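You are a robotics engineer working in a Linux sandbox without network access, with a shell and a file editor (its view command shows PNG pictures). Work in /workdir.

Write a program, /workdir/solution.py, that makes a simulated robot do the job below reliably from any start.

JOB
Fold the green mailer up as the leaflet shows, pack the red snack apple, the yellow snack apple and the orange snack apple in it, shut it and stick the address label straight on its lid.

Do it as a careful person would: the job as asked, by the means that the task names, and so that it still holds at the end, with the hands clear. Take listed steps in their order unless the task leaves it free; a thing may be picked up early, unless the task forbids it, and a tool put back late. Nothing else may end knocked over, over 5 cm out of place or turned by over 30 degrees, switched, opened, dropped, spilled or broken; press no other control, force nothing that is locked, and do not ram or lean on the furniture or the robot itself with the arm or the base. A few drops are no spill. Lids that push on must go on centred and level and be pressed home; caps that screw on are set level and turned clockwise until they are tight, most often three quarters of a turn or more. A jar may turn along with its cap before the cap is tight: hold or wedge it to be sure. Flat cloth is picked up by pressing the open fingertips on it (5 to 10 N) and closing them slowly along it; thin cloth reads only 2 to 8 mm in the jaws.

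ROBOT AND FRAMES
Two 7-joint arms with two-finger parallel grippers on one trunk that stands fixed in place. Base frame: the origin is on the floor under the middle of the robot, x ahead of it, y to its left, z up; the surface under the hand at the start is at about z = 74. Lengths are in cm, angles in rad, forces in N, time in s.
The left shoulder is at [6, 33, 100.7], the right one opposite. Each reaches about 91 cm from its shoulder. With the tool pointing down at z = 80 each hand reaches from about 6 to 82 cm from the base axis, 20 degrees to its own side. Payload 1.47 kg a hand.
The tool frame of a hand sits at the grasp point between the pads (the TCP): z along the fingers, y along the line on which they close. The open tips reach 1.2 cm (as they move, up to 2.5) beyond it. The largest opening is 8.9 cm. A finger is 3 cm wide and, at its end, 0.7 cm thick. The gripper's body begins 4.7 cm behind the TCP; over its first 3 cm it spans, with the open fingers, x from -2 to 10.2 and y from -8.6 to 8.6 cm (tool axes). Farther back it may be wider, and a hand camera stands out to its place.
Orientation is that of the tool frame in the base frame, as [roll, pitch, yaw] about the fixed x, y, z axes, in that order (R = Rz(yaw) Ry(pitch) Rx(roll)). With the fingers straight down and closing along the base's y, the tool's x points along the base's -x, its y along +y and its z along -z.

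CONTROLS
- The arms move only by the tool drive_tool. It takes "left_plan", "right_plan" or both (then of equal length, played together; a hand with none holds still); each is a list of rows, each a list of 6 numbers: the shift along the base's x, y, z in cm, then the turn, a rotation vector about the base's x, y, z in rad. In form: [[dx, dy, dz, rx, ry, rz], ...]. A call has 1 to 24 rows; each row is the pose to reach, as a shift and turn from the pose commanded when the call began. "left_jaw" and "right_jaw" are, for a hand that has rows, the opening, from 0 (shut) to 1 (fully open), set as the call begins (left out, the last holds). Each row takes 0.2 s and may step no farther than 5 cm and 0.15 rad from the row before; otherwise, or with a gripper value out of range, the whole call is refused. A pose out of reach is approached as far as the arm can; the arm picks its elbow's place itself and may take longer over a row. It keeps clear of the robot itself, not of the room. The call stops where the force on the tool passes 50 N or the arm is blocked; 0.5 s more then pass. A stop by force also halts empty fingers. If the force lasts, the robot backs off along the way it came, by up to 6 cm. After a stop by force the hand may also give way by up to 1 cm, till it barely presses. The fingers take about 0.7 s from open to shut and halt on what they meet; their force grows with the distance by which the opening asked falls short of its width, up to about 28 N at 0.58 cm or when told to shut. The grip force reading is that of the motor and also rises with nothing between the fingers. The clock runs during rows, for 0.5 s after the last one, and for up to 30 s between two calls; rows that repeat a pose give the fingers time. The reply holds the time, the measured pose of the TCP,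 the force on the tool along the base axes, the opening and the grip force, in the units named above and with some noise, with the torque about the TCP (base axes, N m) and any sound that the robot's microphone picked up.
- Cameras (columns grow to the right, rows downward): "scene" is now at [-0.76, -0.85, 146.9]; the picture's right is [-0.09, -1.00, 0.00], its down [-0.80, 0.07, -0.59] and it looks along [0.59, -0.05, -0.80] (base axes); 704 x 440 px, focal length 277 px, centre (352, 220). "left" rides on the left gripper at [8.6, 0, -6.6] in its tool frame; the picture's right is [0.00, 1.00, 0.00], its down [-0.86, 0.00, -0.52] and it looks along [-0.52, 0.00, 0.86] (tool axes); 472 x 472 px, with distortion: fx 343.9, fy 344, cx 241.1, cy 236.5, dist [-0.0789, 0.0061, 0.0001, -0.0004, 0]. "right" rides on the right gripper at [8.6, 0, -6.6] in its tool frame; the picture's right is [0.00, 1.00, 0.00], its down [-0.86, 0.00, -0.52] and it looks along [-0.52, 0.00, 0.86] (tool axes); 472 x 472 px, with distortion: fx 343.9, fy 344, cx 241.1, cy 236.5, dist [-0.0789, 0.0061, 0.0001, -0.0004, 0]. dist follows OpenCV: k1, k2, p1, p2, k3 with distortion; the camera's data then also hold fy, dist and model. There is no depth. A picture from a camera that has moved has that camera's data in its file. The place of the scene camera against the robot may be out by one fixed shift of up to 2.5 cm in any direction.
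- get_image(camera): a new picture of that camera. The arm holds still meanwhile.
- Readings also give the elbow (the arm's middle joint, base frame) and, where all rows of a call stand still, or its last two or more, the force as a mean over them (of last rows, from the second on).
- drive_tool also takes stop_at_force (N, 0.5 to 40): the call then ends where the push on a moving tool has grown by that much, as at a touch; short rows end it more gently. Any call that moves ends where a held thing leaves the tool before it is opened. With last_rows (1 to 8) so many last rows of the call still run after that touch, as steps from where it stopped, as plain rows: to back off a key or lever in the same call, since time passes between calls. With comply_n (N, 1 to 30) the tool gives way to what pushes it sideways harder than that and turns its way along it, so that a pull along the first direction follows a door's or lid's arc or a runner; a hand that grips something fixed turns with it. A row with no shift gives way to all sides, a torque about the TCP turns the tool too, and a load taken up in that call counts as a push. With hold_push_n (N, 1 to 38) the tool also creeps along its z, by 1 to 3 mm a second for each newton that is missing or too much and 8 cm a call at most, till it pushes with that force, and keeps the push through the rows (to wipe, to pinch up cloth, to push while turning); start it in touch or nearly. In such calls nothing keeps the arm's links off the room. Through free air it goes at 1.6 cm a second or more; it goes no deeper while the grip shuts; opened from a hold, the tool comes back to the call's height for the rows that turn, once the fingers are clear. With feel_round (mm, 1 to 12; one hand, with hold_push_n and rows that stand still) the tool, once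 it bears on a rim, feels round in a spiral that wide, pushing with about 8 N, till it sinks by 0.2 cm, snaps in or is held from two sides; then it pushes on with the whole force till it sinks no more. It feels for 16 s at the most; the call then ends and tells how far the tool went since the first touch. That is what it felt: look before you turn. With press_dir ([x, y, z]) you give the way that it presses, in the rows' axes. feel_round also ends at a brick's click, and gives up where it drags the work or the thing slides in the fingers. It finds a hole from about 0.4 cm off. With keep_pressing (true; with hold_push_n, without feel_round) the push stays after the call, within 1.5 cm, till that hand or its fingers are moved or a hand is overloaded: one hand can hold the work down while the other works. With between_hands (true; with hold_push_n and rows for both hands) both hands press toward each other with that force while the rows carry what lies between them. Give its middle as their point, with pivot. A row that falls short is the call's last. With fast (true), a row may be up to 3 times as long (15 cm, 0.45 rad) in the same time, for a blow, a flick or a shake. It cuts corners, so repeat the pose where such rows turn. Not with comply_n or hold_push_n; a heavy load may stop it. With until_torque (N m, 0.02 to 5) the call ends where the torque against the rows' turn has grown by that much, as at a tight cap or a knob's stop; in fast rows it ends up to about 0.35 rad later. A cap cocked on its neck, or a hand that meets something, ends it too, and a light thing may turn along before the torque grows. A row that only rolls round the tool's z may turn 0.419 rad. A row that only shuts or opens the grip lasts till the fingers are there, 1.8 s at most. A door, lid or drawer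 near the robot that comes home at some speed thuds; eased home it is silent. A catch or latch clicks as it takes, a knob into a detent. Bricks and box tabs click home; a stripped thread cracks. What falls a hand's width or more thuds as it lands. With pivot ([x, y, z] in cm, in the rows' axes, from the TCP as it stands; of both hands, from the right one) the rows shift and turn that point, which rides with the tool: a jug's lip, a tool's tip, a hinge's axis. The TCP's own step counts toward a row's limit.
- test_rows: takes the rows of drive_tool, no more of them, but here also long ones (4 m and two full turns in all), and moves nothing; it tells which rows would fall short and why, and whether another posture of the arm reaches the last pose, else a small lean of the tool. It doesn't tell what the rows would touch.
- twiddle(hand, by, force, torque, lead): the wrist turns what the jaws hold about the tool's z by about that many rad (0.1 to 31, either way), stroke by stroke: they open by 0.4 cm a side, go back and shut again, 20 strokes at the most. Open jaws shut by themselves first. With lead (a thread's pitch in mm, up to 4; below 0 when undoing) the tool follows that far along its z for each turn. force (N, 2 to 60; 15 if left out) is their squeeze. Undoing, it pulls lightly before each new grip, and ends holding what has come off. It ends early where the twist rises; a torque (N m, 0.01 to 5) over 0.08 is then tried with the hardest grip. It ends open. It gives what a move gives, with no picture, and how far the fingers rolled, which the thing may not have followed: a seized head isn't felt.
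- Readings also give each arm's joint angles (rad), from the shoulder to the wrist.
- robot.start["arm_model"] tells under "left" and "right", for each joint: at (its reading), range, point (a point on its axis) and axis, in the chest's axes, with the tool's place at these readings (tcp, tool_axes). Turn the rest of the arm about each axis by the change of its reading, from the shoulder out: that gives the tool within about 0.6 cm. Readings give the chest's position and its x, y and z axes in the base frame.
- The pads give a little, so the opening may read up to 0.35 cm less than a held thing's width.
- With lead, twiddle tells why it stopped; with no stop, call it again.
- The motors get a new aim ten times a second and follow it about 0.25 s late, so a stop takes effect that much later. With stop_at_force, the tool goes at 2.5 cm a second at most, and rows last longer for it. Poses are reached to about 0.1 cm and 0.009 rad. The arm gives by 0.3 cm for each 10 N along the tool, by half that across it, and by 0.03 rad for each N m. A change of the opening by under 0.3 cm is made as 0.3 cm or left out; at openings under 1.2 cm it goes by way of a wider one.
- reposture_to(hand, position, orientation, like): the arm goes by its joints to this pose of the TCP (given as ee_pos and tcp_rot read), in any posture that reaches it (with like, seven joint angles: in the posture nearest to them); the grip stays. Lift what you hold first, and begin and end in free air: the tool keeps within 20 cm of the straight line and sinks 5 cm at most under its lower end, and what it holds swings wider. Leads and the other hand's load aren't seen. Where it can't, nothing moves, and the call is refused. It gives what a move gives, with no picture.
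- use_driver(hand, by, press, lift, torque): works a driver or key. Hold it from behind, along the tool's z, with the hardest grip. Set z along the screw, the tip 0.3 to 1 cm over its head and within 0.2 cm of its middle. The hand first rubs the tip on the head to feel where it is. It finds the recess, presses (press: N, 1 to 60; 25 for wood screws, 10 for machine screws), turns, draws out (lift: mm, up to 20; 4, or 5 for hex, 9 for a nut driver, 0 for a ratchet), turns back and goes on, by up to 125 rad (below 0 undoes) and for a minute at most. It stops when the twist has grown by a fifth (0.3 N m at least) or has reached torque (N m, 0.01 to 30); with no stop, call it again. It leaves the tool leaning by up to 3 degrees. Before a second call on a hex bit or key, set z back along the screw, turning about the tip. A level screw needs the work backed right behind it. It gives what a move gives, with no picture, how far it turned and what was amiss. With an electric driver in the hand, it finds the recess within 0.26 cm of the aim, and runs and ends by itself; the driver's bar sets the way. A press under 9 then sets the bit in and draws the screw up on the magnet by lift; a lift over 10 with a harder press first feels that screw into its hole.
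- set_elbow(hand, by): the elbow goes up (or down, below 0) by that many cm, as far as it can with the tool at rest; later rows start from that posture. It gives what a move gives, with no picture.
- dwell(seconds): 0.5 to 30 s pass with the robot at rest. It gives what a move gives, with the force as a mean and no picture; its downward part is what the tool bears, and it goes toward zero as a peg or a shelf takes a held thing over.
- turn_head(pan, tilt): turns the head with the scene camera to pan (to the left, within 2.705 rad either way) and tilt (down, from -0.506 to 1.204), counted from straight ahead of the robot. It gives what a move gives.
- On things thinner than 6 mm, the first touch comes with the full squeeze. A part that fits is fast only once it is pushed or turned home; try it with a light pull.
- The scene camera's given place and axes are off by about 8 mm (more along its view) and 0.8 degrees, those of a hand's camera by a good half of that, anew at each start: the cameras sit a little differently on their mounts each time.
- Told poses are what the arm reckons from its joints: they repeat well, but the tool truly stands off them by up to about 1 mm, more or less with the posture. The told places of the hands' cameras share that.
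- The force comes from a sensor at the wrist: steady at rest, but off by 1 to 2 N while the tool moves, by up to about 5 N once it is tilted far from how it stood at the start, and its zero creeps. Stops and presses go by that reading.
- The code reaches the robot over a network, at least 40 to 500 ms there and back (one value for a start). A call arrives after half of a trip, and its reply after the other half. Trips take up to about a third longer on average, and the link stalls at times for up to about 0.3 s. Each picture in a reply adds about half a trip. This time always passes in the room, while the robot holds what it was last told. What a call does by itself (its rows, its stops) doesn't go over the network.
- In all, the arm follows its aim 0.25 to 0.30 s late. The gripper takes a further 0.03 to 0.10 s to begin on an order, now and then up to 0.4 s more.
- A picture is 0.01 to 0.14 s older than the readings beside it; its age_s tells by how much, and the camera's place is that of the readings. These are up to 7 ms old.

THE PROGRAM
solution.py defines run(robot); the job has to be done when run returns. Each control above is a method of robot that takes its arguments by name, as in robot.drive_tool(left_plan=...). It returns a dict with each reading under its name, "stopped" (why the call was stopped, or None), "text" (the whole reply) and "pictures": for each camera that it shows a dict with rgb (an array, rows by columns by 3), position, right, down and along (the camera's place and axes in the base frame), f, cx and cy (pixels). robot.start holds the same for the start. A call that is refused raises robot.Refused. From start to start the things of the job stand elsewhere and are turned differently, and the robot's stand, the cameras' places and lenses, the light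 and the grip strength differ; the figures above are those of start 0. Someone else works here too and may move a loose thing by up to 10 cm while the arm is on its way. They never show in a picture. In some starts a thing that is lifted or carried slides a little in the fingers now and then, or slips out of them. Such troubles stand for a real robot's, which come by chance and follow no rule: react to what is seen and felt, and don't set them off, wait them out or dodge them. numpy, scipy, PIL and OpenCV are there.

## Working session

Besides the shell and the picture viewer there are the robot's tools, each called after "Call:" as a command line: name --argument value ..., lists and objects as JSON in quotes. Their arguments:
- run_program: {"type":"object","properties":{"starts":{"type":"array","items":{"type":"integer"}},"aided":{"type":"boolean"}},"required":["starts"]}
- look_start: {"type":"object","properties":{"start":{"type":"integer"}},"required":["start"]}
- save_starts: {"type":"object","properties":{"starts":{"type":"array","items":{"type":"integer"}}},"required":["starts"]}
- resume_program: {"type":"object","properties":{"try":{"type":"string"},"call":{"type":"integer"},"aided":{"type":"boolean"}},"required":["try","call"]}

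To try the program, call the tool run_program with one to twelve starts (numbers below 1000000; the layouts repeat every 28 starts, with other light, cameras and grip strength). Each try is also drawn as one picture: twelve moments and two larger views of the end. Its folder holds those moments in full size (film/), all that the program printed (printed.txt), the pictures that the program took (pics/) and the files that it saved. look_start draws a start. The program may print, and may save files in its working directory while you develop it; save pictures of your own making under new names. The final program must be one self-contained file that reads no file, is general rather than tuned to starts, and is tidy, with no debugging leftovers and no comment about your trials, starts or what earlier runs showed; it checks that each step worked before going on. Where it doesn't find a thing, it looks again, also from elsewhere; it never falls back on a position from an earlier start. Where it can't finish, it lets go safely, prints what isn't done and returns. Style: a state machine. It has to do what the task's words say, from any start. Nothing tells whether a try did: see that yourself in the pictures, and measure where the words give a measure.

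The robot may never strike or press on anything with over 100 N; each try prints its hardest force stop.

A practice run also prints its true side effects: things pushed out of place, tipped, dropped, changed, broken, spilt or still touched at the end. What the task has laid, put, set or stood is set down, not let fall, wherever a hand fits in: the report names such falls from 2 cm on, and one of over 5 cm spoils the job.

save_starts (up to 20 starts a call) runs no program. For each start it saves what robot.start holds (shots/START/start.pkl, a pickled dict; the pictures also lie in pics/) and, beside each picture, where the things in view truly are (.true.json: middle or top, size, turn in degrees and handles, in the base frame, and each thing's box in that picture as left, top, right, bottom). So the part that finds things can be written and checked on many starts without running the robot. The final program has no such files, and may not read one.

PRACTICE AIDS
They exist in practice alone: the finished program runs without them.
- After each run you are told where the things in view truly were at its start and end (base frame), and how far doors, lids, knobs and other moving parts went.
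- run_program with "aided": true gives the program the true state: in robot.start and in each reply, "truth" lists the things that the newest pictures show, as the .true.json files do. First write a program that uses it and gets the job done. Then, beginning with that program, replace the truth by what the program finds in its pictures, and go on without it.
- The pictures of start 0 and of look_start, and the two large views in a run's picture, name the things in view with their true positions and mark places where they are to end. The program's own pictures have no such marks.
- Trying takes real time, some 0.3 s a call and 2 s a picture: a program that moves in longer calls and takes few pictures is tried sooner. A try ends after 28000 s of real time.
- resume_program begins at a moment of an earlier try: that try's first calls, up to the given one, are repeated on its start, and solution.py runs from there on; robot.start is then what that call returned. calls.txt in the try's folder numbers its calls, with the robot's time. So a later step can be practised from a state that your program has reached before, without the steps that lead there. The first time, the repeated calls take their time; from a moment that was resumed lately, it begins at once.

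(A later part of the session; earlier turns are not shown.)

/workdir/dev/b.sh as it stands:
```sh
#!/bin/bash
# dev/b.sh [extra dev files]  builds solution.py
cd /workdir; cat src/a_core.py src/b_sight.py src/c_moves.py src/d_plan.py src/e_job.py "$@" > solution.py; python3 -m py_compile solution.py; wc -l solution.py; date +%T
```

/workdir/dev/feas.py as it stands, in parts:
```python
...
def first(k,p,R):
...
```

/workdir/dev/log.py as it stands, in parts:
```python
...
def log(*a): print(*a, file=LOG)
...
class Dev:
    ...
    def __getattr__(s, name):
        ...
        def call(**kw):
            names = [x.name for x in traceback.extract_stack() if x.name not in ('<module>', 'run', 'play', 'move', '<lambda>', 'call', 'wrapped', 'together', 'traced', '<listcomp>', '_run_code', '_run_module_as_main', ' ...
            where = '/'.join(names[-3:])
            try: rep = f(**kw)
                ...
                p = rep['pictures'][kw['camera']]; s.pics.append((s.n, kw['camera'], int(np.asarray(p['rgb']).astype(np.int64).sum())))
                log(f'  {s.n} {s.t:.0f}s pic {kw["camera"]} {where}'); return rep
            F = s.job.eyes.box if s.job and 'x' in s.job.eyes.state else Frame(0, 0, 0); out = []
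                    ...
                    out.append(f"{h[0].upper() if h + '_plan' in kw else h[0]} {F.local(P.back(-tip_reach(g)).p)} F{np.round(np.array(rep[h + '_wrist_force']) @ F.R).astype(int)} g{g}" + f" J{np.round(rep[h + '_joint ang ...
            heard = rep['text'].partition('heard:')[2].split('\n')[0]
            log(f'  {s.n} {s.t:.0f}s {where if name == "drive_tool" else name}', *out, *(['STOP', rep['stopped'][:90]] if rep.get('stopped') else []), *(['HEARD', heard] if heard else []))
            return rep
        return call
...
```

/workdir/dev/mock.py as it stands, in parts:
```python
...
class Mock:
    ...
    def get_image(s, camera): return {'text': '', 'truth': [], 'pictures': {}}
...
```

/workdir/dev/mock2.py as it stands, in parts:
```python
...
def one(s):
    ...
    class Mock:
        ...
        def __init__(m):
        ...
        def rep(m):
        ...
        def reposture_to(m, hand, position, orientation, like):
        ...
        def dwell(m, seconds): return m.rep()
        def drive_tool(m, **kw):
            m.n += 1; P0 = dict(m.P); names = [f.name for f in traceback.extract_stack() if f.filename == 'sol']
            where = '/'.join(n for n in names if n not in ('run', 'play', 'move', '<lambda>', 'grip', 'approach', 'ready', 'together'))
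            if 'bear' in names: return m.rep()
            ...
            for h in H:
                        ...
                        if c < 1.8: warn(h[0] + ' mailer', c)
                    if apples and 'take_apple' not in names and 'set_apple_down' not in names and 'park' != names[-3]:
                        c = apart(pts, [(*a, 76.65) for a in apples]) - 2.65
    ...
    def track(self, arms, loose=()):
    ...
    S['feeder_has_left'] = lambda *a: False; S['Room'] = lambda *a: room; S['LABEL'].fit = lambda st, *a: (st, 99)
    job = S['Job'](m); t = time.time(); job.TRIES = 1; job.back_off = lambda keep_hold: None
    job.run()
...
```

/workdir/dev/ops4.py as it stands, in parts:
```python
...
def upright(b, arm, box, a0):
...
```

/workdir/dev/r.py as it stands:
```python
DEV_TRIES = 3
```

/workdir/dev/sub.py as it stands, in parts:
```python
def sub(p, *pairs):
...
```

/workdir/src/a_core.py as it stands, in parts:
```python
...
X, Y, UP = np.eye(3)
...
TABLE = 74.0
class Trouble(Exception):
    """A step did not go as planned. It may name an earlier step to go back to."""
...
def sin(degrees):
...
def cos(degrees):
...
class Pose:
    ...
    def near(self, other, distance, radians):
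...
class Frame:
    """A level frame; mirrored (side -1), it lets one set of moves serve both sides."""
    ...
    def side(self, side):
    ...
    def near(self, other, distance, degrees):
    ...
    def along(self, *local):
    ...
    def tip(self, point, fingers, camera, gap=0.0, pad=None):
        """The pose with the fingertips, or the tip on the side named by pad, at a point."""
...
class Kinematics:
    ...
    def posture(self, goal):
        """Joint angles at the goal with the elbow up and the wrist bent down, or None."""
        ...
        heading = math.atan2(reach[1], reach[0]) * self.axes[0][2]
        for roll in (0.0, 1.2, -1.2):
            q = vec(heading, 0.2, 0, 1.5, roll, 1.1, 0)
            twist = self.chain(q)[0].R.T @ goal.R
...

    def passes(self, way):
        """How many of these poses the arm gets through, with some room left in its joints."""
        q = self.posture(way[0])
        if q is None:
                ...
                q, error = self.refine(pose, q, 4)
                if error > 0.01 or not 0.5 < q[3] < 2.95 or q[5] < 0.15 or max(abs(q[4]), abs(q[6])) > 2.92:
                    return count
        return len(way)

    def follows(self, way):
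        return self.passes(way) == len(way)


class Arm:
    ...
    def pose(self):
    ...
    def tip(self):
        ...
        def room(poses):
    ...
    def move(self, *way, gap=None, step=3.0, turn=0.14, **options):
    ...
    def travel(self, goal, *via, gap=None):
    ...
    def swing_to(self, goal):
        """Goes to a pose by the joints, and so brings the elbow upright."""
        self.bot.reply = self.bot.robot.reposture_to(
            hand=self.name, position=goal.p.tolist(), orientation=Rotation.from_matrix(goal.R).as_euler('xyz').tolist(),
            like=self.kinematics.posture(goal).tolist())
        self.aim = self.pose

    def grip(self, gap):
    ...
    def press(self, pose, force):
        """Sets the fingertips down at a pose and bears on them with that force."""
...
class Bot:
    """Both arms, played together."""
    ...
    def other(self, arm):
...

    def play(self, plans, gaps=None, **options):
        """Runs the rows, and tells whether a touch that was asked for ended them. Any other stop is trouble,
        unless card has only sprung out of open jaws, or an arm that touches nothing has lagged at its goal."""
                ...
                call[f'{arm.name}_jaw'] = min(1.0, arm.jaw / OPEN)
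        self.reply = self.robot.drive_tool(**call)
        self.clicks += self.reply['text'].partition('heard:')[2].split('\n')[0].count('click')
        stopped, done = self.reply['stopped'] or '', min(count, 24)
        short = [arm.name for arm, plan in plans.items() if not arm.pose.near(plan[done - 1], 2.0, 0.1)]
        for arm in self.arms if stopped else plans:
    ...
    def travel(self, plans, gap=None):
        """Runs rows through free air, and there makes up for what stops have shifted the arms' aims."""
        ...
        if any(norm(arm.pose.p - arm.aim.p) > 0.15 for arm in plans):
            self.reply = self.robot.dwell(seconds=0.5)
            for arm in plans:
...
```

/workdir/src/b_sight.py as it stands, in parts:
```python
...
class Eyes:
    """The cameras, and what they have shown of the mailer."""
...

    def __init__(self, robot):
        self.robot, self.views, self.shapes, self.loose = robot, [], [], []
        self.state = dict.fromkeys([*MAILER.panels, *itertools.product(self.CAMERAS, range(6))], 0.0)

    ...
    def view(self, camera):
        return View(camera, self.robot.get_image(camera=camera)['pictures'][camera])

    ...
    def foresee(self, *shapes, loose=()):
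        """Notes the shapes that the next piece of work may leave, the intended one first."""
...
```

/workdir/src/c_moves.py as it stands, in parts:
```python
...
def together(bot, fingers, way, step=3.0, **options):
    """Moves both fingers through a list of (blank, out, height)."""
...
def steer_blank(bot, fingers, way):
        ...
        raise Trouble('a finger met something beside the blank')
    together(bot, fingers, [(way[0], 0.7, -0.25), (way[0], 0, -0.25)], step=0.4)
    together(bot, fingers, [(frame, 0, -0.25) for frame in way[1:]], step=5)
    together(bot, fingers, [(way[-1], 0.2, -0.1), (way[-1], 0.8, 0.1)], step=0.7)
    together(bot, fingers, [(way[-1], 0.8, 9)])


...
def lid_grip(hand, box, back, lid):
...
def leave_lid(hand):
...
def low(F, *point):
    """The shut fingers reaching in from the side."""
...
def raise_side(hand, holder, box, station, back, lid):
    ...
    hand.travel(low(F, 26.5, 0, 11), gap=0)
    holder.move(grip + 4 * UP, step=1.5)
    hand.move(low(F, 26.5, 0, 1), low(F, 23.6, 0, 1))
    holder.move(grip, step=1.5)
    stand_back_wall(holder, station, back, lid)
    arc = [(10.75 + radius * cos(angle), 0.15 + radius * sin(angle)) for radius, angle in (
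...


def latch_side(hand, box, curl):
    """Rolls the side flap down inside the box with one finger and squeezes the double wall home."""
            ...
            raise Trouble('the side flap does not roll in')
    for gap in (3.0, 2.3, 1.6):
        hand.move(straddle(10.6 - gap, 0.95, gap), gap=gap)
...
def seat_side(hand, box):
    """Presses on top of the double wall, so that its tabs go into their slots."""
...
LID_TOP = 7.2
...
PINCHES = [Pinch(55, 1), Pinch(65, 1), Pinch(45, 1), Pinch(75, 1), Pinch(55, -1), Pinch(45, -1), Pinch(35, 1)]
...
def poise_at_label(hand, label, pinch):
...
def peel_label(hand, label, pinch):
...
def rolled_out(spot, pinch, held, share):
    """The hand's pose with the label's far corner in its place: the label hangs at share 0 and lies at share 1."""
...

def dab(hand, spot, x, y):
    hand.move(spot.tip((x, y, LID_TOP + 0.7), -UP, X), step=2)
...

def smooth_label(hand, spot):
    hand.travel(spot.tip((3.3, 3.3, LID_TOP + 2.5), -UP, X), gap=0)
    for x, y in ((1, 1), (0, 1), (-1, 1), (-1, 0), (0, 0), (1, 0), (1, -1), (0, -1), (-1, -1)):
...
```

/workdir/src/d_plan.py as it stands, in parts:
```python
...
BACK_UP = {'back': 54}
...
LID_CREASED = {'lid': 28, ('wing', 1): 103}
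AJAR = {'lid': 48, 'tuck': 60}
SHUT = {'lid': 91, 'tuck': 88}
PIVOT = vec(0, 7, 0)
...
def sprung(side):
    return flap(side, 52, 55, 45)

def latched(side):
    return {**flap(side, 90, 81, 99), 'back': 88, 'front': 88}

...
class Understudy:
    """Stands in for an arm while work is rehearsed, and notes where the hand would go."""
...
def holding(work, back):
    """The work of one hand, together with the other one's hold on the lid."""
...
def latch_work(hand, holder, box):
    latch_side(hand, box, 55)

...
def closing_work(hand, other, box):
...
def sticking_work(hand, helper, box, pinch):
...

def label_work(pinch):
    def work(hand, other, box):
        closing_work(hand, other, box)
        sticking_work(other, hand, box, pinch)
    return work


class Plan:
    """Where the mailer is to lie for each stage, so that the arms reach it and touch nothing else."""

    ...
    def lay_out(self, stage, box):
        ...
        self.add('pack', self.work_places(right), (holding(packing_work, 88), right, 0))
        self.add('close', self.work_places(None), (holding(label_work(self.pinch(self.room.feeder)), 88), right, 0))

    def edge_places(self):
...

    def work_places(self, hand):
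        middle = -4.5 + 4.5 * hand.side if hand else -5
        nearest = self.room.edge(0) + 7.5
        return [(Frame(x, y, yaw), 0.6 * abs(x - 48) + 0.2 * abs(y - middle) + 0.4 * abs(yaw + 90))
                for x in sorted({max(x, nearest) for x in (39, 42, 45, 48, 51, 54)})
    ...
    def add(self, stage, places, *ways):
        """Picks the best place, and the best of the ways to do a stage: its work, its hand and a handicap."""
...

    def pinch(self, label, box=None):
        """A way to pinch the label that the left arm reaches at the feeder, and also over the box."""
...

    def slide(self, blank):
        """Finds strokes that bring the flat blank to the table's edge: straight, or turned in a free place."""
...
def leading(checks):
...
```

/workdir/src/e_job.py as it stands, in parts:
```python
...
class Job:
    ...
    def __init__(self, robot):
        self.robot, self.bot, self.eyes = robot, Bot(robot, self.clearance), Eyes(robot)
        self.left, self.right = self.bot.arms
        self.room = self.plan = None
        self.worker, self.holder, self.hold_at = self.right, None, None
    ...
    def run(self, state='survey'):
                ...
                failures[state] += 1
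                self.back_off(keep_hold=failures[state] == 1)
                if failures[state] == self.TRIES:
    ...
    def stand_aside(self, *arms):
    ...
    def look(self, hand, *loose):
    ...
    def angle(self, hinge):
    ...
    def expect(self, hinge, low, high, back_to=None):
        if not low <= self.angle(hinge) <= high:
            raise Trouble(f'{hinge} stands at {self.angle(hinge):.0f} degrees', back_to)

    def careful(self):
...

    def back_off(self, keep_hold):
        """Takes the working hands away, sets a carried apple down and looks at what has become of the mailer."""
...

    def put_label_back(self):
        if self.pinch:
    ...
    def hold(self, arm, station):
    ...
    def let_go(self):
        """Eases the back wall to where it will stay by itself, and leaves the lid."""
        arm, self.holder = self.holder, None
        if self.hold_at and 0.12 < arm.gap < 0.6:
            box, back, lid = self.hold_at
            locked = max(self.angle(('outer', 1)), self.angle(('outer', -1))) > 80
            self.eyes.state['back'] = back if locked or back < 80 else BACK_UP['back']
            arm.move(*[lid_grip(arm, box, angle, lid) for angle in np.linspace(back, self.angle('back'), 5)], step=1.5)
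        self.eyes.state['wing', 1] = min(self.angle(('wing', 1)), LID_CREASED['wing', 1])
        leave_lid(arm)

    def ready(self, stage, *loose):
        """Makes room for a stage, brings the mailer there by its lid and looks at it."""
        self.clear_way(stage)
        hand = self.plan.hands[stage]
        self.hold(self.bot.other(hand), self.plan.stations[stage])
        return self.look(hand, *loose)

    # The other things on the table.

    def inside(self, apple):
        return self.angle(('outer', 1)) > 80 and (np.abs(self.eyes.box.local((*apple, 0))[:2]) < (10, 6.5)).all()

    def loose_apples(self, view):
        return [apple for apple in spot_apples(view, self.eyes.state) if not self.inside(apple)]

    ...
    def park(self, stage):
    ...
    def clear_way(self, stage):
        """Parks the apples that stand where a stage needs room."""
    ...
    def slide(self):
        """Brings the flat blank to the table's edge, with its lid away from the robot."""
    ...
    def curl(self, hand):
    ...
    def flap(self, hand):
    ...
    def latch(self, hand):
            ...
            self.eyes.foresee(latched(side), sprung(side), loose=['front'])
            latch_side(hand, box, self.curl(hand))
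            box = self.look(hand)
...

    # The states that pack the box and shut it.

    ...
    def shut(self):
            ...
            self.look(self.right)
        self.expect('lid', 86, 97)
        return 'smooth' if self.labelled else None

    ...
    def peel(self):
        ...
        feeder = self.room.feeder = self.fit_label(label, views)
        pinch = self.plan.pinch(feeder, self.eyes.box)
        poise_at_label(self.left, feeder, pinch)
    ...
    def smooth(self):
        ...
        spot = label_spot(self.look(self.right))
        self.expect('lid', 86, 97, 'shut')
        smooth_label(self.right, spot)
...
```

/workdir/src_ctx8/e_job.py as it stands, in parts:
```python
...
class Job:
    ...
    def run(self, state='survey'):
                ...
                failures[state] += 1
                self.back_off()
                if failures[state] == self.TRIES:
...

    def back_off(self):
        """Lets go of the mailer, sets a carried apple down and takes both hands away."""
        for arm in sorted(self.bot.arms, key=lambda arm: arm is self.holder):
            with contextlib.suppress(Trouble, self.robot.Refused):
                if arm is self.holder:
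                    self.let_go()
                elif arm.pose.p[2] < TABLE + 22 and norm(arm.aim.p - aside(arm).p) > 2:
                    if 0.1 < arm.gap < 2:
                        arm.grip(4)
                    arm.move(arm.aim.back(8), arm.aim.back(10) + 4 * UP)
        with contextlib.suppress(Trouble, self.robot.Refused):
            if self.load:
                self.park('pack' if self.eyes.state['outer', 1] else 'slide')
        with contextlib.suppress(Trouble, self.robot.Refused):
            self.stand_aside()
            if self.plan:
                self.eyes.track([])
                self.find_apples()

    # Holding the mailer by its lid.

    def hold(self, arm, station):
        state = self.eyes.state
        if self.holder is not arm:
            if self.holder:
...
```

```bash
cd /workdir && cp -r src src_ctx9a && cat dev/sub.py && cat > dev/ed1.py <<'E'
exec(open('dev/sub.py').read())
sub('a_core',
"""        for roll in (0.0, 1.2, -1.2):
""", """        for roll in (0.0, 1.2, -1.2, 2.4, -2.4):
""",
"""    def passes(self, way):
        \"\"\"How many of these poses the arm gets through, with some room left in its joints.\"\"\"
""", """    def passes(self, way, spare=0.13):
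        \"\"\"How many of these poses the arm gets through, with that much room left in its joints.\"\"\"
""",
"""                if error > 0.01 or not 0.5 < q[3] < 2.95 or q[5] < 0.15 or max(abs(q[4]), abs(q[6])) > 2.92:
""", """                if error > 0.01 or min(q[3] - 0.37, 3.08 - q[3], q[5] - 0.02, *(3.05 - np.abs(q[[4, 6]]))) < spare:
""",
"""    def follows(self, way):
        return self.passes(way) == len(way)
""", """    def follows(self, way, spare=0.13):
        return self.passes(way, spare) == len(way)
""",
"""        self.bot.reply = self.bot.robot.reposture_to(
            hand=self.name, position=goal.p.tolist(), orientation=Rotation.from_matrix(goal.R).as_euler('xyz').tolist(),
            like=self.kinematics.posture(goal).tolist())
""", """        self.bot.reply = self.bot.ask('reposture_to', hand=self.name, position=goal.p.tolist(),
                                      orientation=Rotation.from_matrix(goal.R).as_euler('xyz').tolist(),
                                      like=self.kinematics.posture(goal).tolist())
""",
"""    def play(self, plans, gaps=None, **options):
""", """    def ask(self, control, **arguments):
        \"\"\"Uses a control, and listens for the clicks of the mailer's tabs.\"\"\"
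        reply = getattr(self.robot, control)(**arguments)
        self.clicks += reply['text'].partition('heard:')[2].split('\\n')[0].count('click')
        return reply

    def play(self, plans, gaps=None, **options):
""",
"""        self.reply = self.robot.drive_tool(**call)
        self.clicks += self.reply['text'].partition('heard:')[2].split('\\n')[0].count('click')
""", """        self.reply = self.ask('drive_tool', **call)
""",
"self.reply = self.robot.dwell(seconds=0.5)", "self.reply = self.ask('dwell', seconds=0.5)")
sub('b_sight',
"""    def __init__(self, robot):
        self.robot, self.views, self.shapes, self.loose = robot, [], [], []
""", """    def __init__(self, bot):
        self.bot, self.views, self.shapes, self.loose = bot, [], [], []
""",
"self.robot.get_image(camera=camera)", "self.bot.ask('get_image', camera=camera)")
sub('c_moves',
"""    together(bot, fingers, [(way[0], 0.7, -0.25), (way[0], 0, -0.25)], step=0.4)
    together(bot, fingers, [(frame, 0, -0.25) for frame in way[1:]], step=5)
""", """    together(bot, fingers, [(way[0], 0.7, -0.4), (way[0], 0, -0.4)], step=0.4)
    together(bot, fingers, [(frame, 0, -0.4) for frame in way[1:]], step=5)
""",
"""    holder.move(grip + 4 * UP, step=1.5)
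    hand.move(low(F, 26.5, 0, 1), low(F, 23.6, 0, 1))
    holder.move(grip, step=1.5)
""", """    holder.move(grip + 4.3 * UP, step=1.5)
    hand.move(low(F, 26.5, 0, 1), low(F, 23.6, 0, 1))
    if holder.move(grip, step=0.5, stop_at_force=9):
        holder.grip(1.5)
        holder.move(grip)
        holder.grip(0)
""",
("def latch_side(hand, box, curl):", "    for gap in (3.0, 2.3, 1.6):"),
'''def latch_side(hand, box, sprung_back):
    """Rolls the side flap down inside the box with one finger and squeezes the double wall home.
    A flap that has sprung back lies like a roof over the ears; then the outer finger leads and sets it upright."""
    F = box.side(hand.side)

    def straddle(x, z, gap, tilt=0):
        return F.tip((x, tilt / 12 - 1, z), (-sin(tilt), 0, -cos(tilt)), (-sin(1.6 * tilt), -cos(1.6 * tilt), 0),
                     gap, -X)

    if sprung_back:
        hand.travel(straddle(11, 16, 7.5, 18), gap=7.5)
        hand.move(straddle(10.2, 10.5, 7.5, 18))
        strokes = [(7.5, [straddle(x, z, 7.5, 18) for x, z in ((9.85, 7.4), (8, 7.3), (6, 6.7))]),
                   (5.8, [straddle(5.8, 6.4, 5.8, 9), straddle(5.5, 5.3, 5.8)])]
    else:
        hand.travel(straddle(18, 17, 6.5), gap=6.5)
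        hand.move(straddle(16, 10.5, 6.5), straddle(12, 9.8, 6.5))
        strokes = [(6.5, [straddle(x, z, 6.5) for x, z in ((9.2, 9.4), (7.2, 8.2), (6.1, 6.4), (6, 5.3))])]
    strokes += [(gap, [straddle(10.7 - gap, z, gap)]) for gap, z in ((5.5, 4.4), (4.7, 3.4), (4.0, 2.2), (3.8, 0.9))]
    for gap, poses in strokes:
        if hand.move(*poses, gap=gap, step=0.7, stop_at_force=20):
            hand.move(hand.aim + 10 * UP, gap=6.5)
            raise Trouble('the side flap does not roll in')
''',
("def dab(hand, spot, x, y):", "def smooth_label"),
'''def on_label(spot, x, y, height, lean=0):
    return spot.tip((x, y, LID_TOP + height), (-sin(lean), 0, -cos(lean)), X)


def dab(hand, spot, x, y):
    hand.move(on_label(spot, x, y, 0.7), step=2)
    hand.move(on_label(spot, x, y, -1), step=0.25, stop_at_force=3)
    hand.move(hand.aim + 0.9 * UP)


def lay_label(hand, helper, spot, pinch, held):
    """Rolls the label on. The helper holds it down while the fingers, which stick to it, draw off."""
    way = [rolled_out(spot, pinch, held, share) for share in np.linspace(0, 1, 9)]
    hand.move(way[0] + 2.5 * UP, *3 * [way[0] + 1.2 * UP], step=1)
    hand.move(*way, step=0.4, turn=0.04)
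    helper.travel(on_label(spot, 3.3, 3.3, 5), gap=0)
    for x, y in ((3.3, 3.3), (0.3, 3.3), (3.3, 0.3)):
        dab(helper, spot, x, y)
    helper.move(on_label(spot, 1.9, 1.2, 1.2, 8))
    helper.press(on_label(spot, 1.9, 1.2, 0.2, 8), 7)
    hand.grip(1.6)
    hand.move(hand.aim + spot.along(-2, -2.5, 1.2), step=0.8)
    hand.move(hand.aim + spot.along(-10, -3, 12))
    helper.move(helper.aim + 3 * UP, helper.aim + spot.along(6, 0, 9))


''',
"hand.travel(spot.tip((3.3, 3.3, LID_TOP + 2.5), -UP, X), gap=0)", "hand.travel(on_label(spot, 3.3, 3.3, 2.5), gap=0)")
sub('d_plan',
"SHUT = {'lid': 91, 'tuck': 88}", "SHUT = {'back': 90, 'lid': 92, 'tuck': 88, ('wing', 1): 103}",
"return {**flap(side, 90, 81, 99), 'back': 88, 'front': 88}", "return {**flap(side, 90, 85, 95), 'back': 88, 'front': 88}",
"return flap(side, 52, 55, 45)", "return flap(side, 51, 44, 58)",
"latch_side(hand, box, 55)", "latch_side(hand, box, False)",
("def label_work(pinch):", "class Plan:"),
'''def label_work(pinch):
    def work(hand, other, box):
        closing_work(hand, other, box)
        for turn in (-3, 3):
            sticking_work(other, hand, Frame(box.x, box.y, box.yaw + turn), pinch)
    return work


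''',
"""        self.add('close', self.work_places(None), (holding(label_work(self.pinch(self.room.feeder)), 88), right, 0))
""", """        self.add('close', self.work_places(None, -100), *[
            (holding(label_work(pinch), 88), right, 4 * rank) for rank, pinch in enumerate(self.pinches()[:3])])
""",
"""    def work_places(self, hand):
""", """    def work_places(self, hand, best_yaw=-90):
""",
"0.4 * abs(yaw + 90))", "0.4 * abs(yaw - best_yaw))",
("    def pinch(self, label, box=None):", "    def slide(self, blank):"),
'''    def pinches(self, box=None):
        """The ways to pinch the label that the left arm reaches at the feeder and over the box, the easiest first."""
        def strain(pinch):
            hand, helper = Understudy(self.bot.left), Understudy(self.bot.right)
            poise_at_label(hand, self.room.feeder, pinch)
            peel_label(hand, self.room.feeder, pinch)
            if box:
                sticking_work(hand, helper, box, pinch)
            return leading(not all(hand.kinematics.follows(way, spare) for way in hand.ways)
                           for spare in (0.15, 0.09, 0.03))

        strains = {pinch: strain(pinch) for pinch in PINCHES}
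        if min(strains.values()) == 3:
            raise Trouble('the label is out of reach')
        return sorted((pinch for pinch in PINCHES if strains[pinch] < 3), key=strains.get)

''')
sub('e_job',
"""        self.robot, self.bot, self.eyes = robot, Bot(robot, self.clearance), Eyes(robot)
        self.left, self.right = self.bot.arms
""", """        self.robot, self.bot = robot, Bot(robot, self.clearance)
        self.eyes, (self.left, self.right) = Eyes(self.bot), self.bot.arms
""",
"self.back_off(keep_hold=failures[state] == 1)", "self.back_off()",
"""            raise Trouble(f'{hinge} stands at {self.angle(hinge):.0f} degrees', back_to)
""", """            name = hinge if isinstance(hinge, str) else f'{"right" if hinge[1] > 0 else "left"} {hinge[0]}'
            raise Trouble(f'the {name} panel stands at {self.angle(hinge):.0f} degrees', back_to)
""",
("    def back_off(self, keep_hold):", "    def put_label_back"),
'''    def back_off(self):
        """Takes the hands away, sets a carried apple down and looks at what has become of the mailer."""
        for arm in self.bot.arms:
            if arm is not self.holder and arm.pose.p[2] < TABLE + 26:
                with self.careful():
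                    if arm.gap < 2 and not (self.pinch and arm is self.left):
                        arm.grip(3)
                    arm.move(arm.aim.back(8), arm.aim.back(10) + 4 * UP)
        with self.careful():
            if self.holder:
                self.let_go()
        with self.careful():
            if self.load:
                self.park('pack' if self.angle(('outer', 1)) > 80 else 'slide')
        with self.careful():
            self.stand_aside()
            if self.plan:
                self.eyes.track([])
        with self.careful():
            if self.plan:
                self.look(self.worker)
                self.stand_aside()

''',
("        arm, self.holder = self.holder, None\n", "    # The other things on the table."),
'''        arm, self.holder = self.holder, None
        for shape in (self.eyes.state, *self.eyes.shapes):
            shape['wing', 1] = min(shape['wing', 1], LID_CREASED['wing', 1])
            if shape['back'] > 80 > max(shape['outer', 1], shape['outer', -1]):
                shape.update(BACK_UP)
        if self.hold_at and 0.12 < arm.gap < 0.6:
            box, back, lid = self.hold_at
            arm.move(*[lid_grip(arm, box, angle, lid) for angle in np.linspace(back, self.angle('back'), 5)], step=1.5)
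        leave_lid(arm)

    def ready(self, stage, *loose):
        """Makes room for a stage, brings the mailer there by its lid and looks at it.
        If it is not where the hand has put it, the lid has slid in the fingers and is gripped anew."""
        self.clear_way(stage)
        hand, station = self.plan.hands[stage], self.plan.stations[stage]
        self.hold(self.bot.other(hand), station)
        if not self.look(hand, *loose).near(station, 0.8, 2.2):
            self.let_go()
            self.hold(self.bot.other(hand), station)
            self.look(hand, *loose)
        return self.eyes.box

''',
("            latch_side(hand, box, self.curl(hand))", "    # The states that pack"),
'''            latch_side(hand, box, self.curl(hand) > 78)
            box = self.look(hand)
            for _ in range(2):
                if self.angle(('outer', side)) > 80:
                    self.eyes.foresee({}, sprung(side))
                    seat_side(hand, box)
                    box = self.look(hand)
                if self.bot.clicks > clicks:
                    break
        self.expect(('outer', side), 85, 95)

''',
"""        self.expect('lid', 86, 97)
""", """        self.expect('lid', 86, 105)
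""",
"self.expect('lid', 86, 97, 'shut')", "self.expect('lid', 86, 105, 'shut')",
"pinch = self.plan.pinch(feeder, self.eyes.box)", "pinch = self.plan.pinches(self.eyes.box)[0]")
E
python3 dev/ed1.py && sed -i "s/job.back_off = lambda keep_hold: None/job.back_off = lambda: None/" dev/mock2.py && python3 - <<'E'
import re
s=open('/workdir/dev/log.py').read()
s=s.replace("log(f'  {s.n} {s.t:.0f}s pic {kw[\"camera\"]} {where}'); return rep", "heard = rep['text'].partition('heard:')[2].split('\\n')[0]\n                log(f'  {s.n} {s.t:.0f}s ' + (f'HEARD {heard}' if heard else f'pic {kw[\"camera\"]} {where}')); return rep")
s=s.replace("'run_path', '_run_module_code', 'g')", "'run_path', '_run_module_code', 'g', 'ask')")
open('/workdir/dev/log.py','w').write(s)
s=open('/workdir/dev/mock2.py').read()
s=s.replace("('run', 'play', 'move',", "('run', 'play', 'ask', 'move',").replace("names[-3]","names[-4]")
open('/workdir/dev/mock2.py','w').write(s)
E
dev/b.sh dev/log.py dev/r.py; (python3 dev/mock2.py 8 14 & python3 dev/mock2.py 7 5; wait) 2>&1 | cut -c1-220
```

```text
def sub(p, *pairs):
    p='/workdir/src/'+p+'.py' if '/' not in p else p; s=open(p).read()
    for a,b in zip(pairs[::2],pairs[1::2]):
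        if isinstance(a,tuple): i=s.index(a[0]); j=s.index(a[1],i); s=s[:i]+b+s[j:]; continue
        assert s.count(a)==1,(p,a,s.count(a)); s=s.replace(a,b)
    open(p,'w').write(s)
2337 solution.py
16:13:07
The mailer is folded, packed, shut and labelled.
== 8: sim 936s calls 389 pics 142 parks 3 cpu 20s 
     front_wall/fold_front_wall: hands 3.19
     front_wall/fold_front_wall: arms 13.64
     shut/shut_lid: hands 3.88
     shut/look/lookout/travel/travel: r mailer 1.34
     stick/lay_label/dab: hands 3.88
     stick/lay_label: hands 3.70
The mailer is folded, packed, shut and labelled.
== 14: sim 905s calls 366 pics 140 parks 1 cpu 18s 
     front_wall/fold_front_wall: hands 3.19
     front_wall/fold_front_wall: arms 13.64
     shut/shut_lid: hands 3.88
     shut/look/lookout/travel/travel: r mailer 1.34
The mailer is folded, packed, shut and labelled.
== 7: sim 922s calls 379 pics 141 parks 2 cpu 20s 
     front_wall/fold_front_wall: hands 3.19
     front_wall/fold_front_wall: arms 13.64
     shut/shut_lid: hands 3.88
     shut/look/lookout/travel/travel: r mailer 1.34
The mailer is folded, packed, shut and labelled.
== 5: sim 934s calls 387 pics 142 parks 3 cpu 30s 
     front_wall/fold_front_wall: hands 3.19
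     front_wall/fold_front_wall: arms 13.64
     shut/shut_lid: hands 3.88
     shut/look/lookout/travel/travel: r mailer 1.34
     stick/lay_label: hands 3.91
```

```bash
cd /workdir && ls && wc -l src/* solution.py
```

```text
__pycache__
dev
pics
runs
shots
solution.py
src
src_ctx5
src_ctx6
src_ctx8
src_ctx9a
start0
   401 src/a_core.py
   438 src/b_sight.py
   503 src/c_moves.py
   341 src/d_plan.py
   552 src/e_job.py
  2337 solution.py
  4572 total
```

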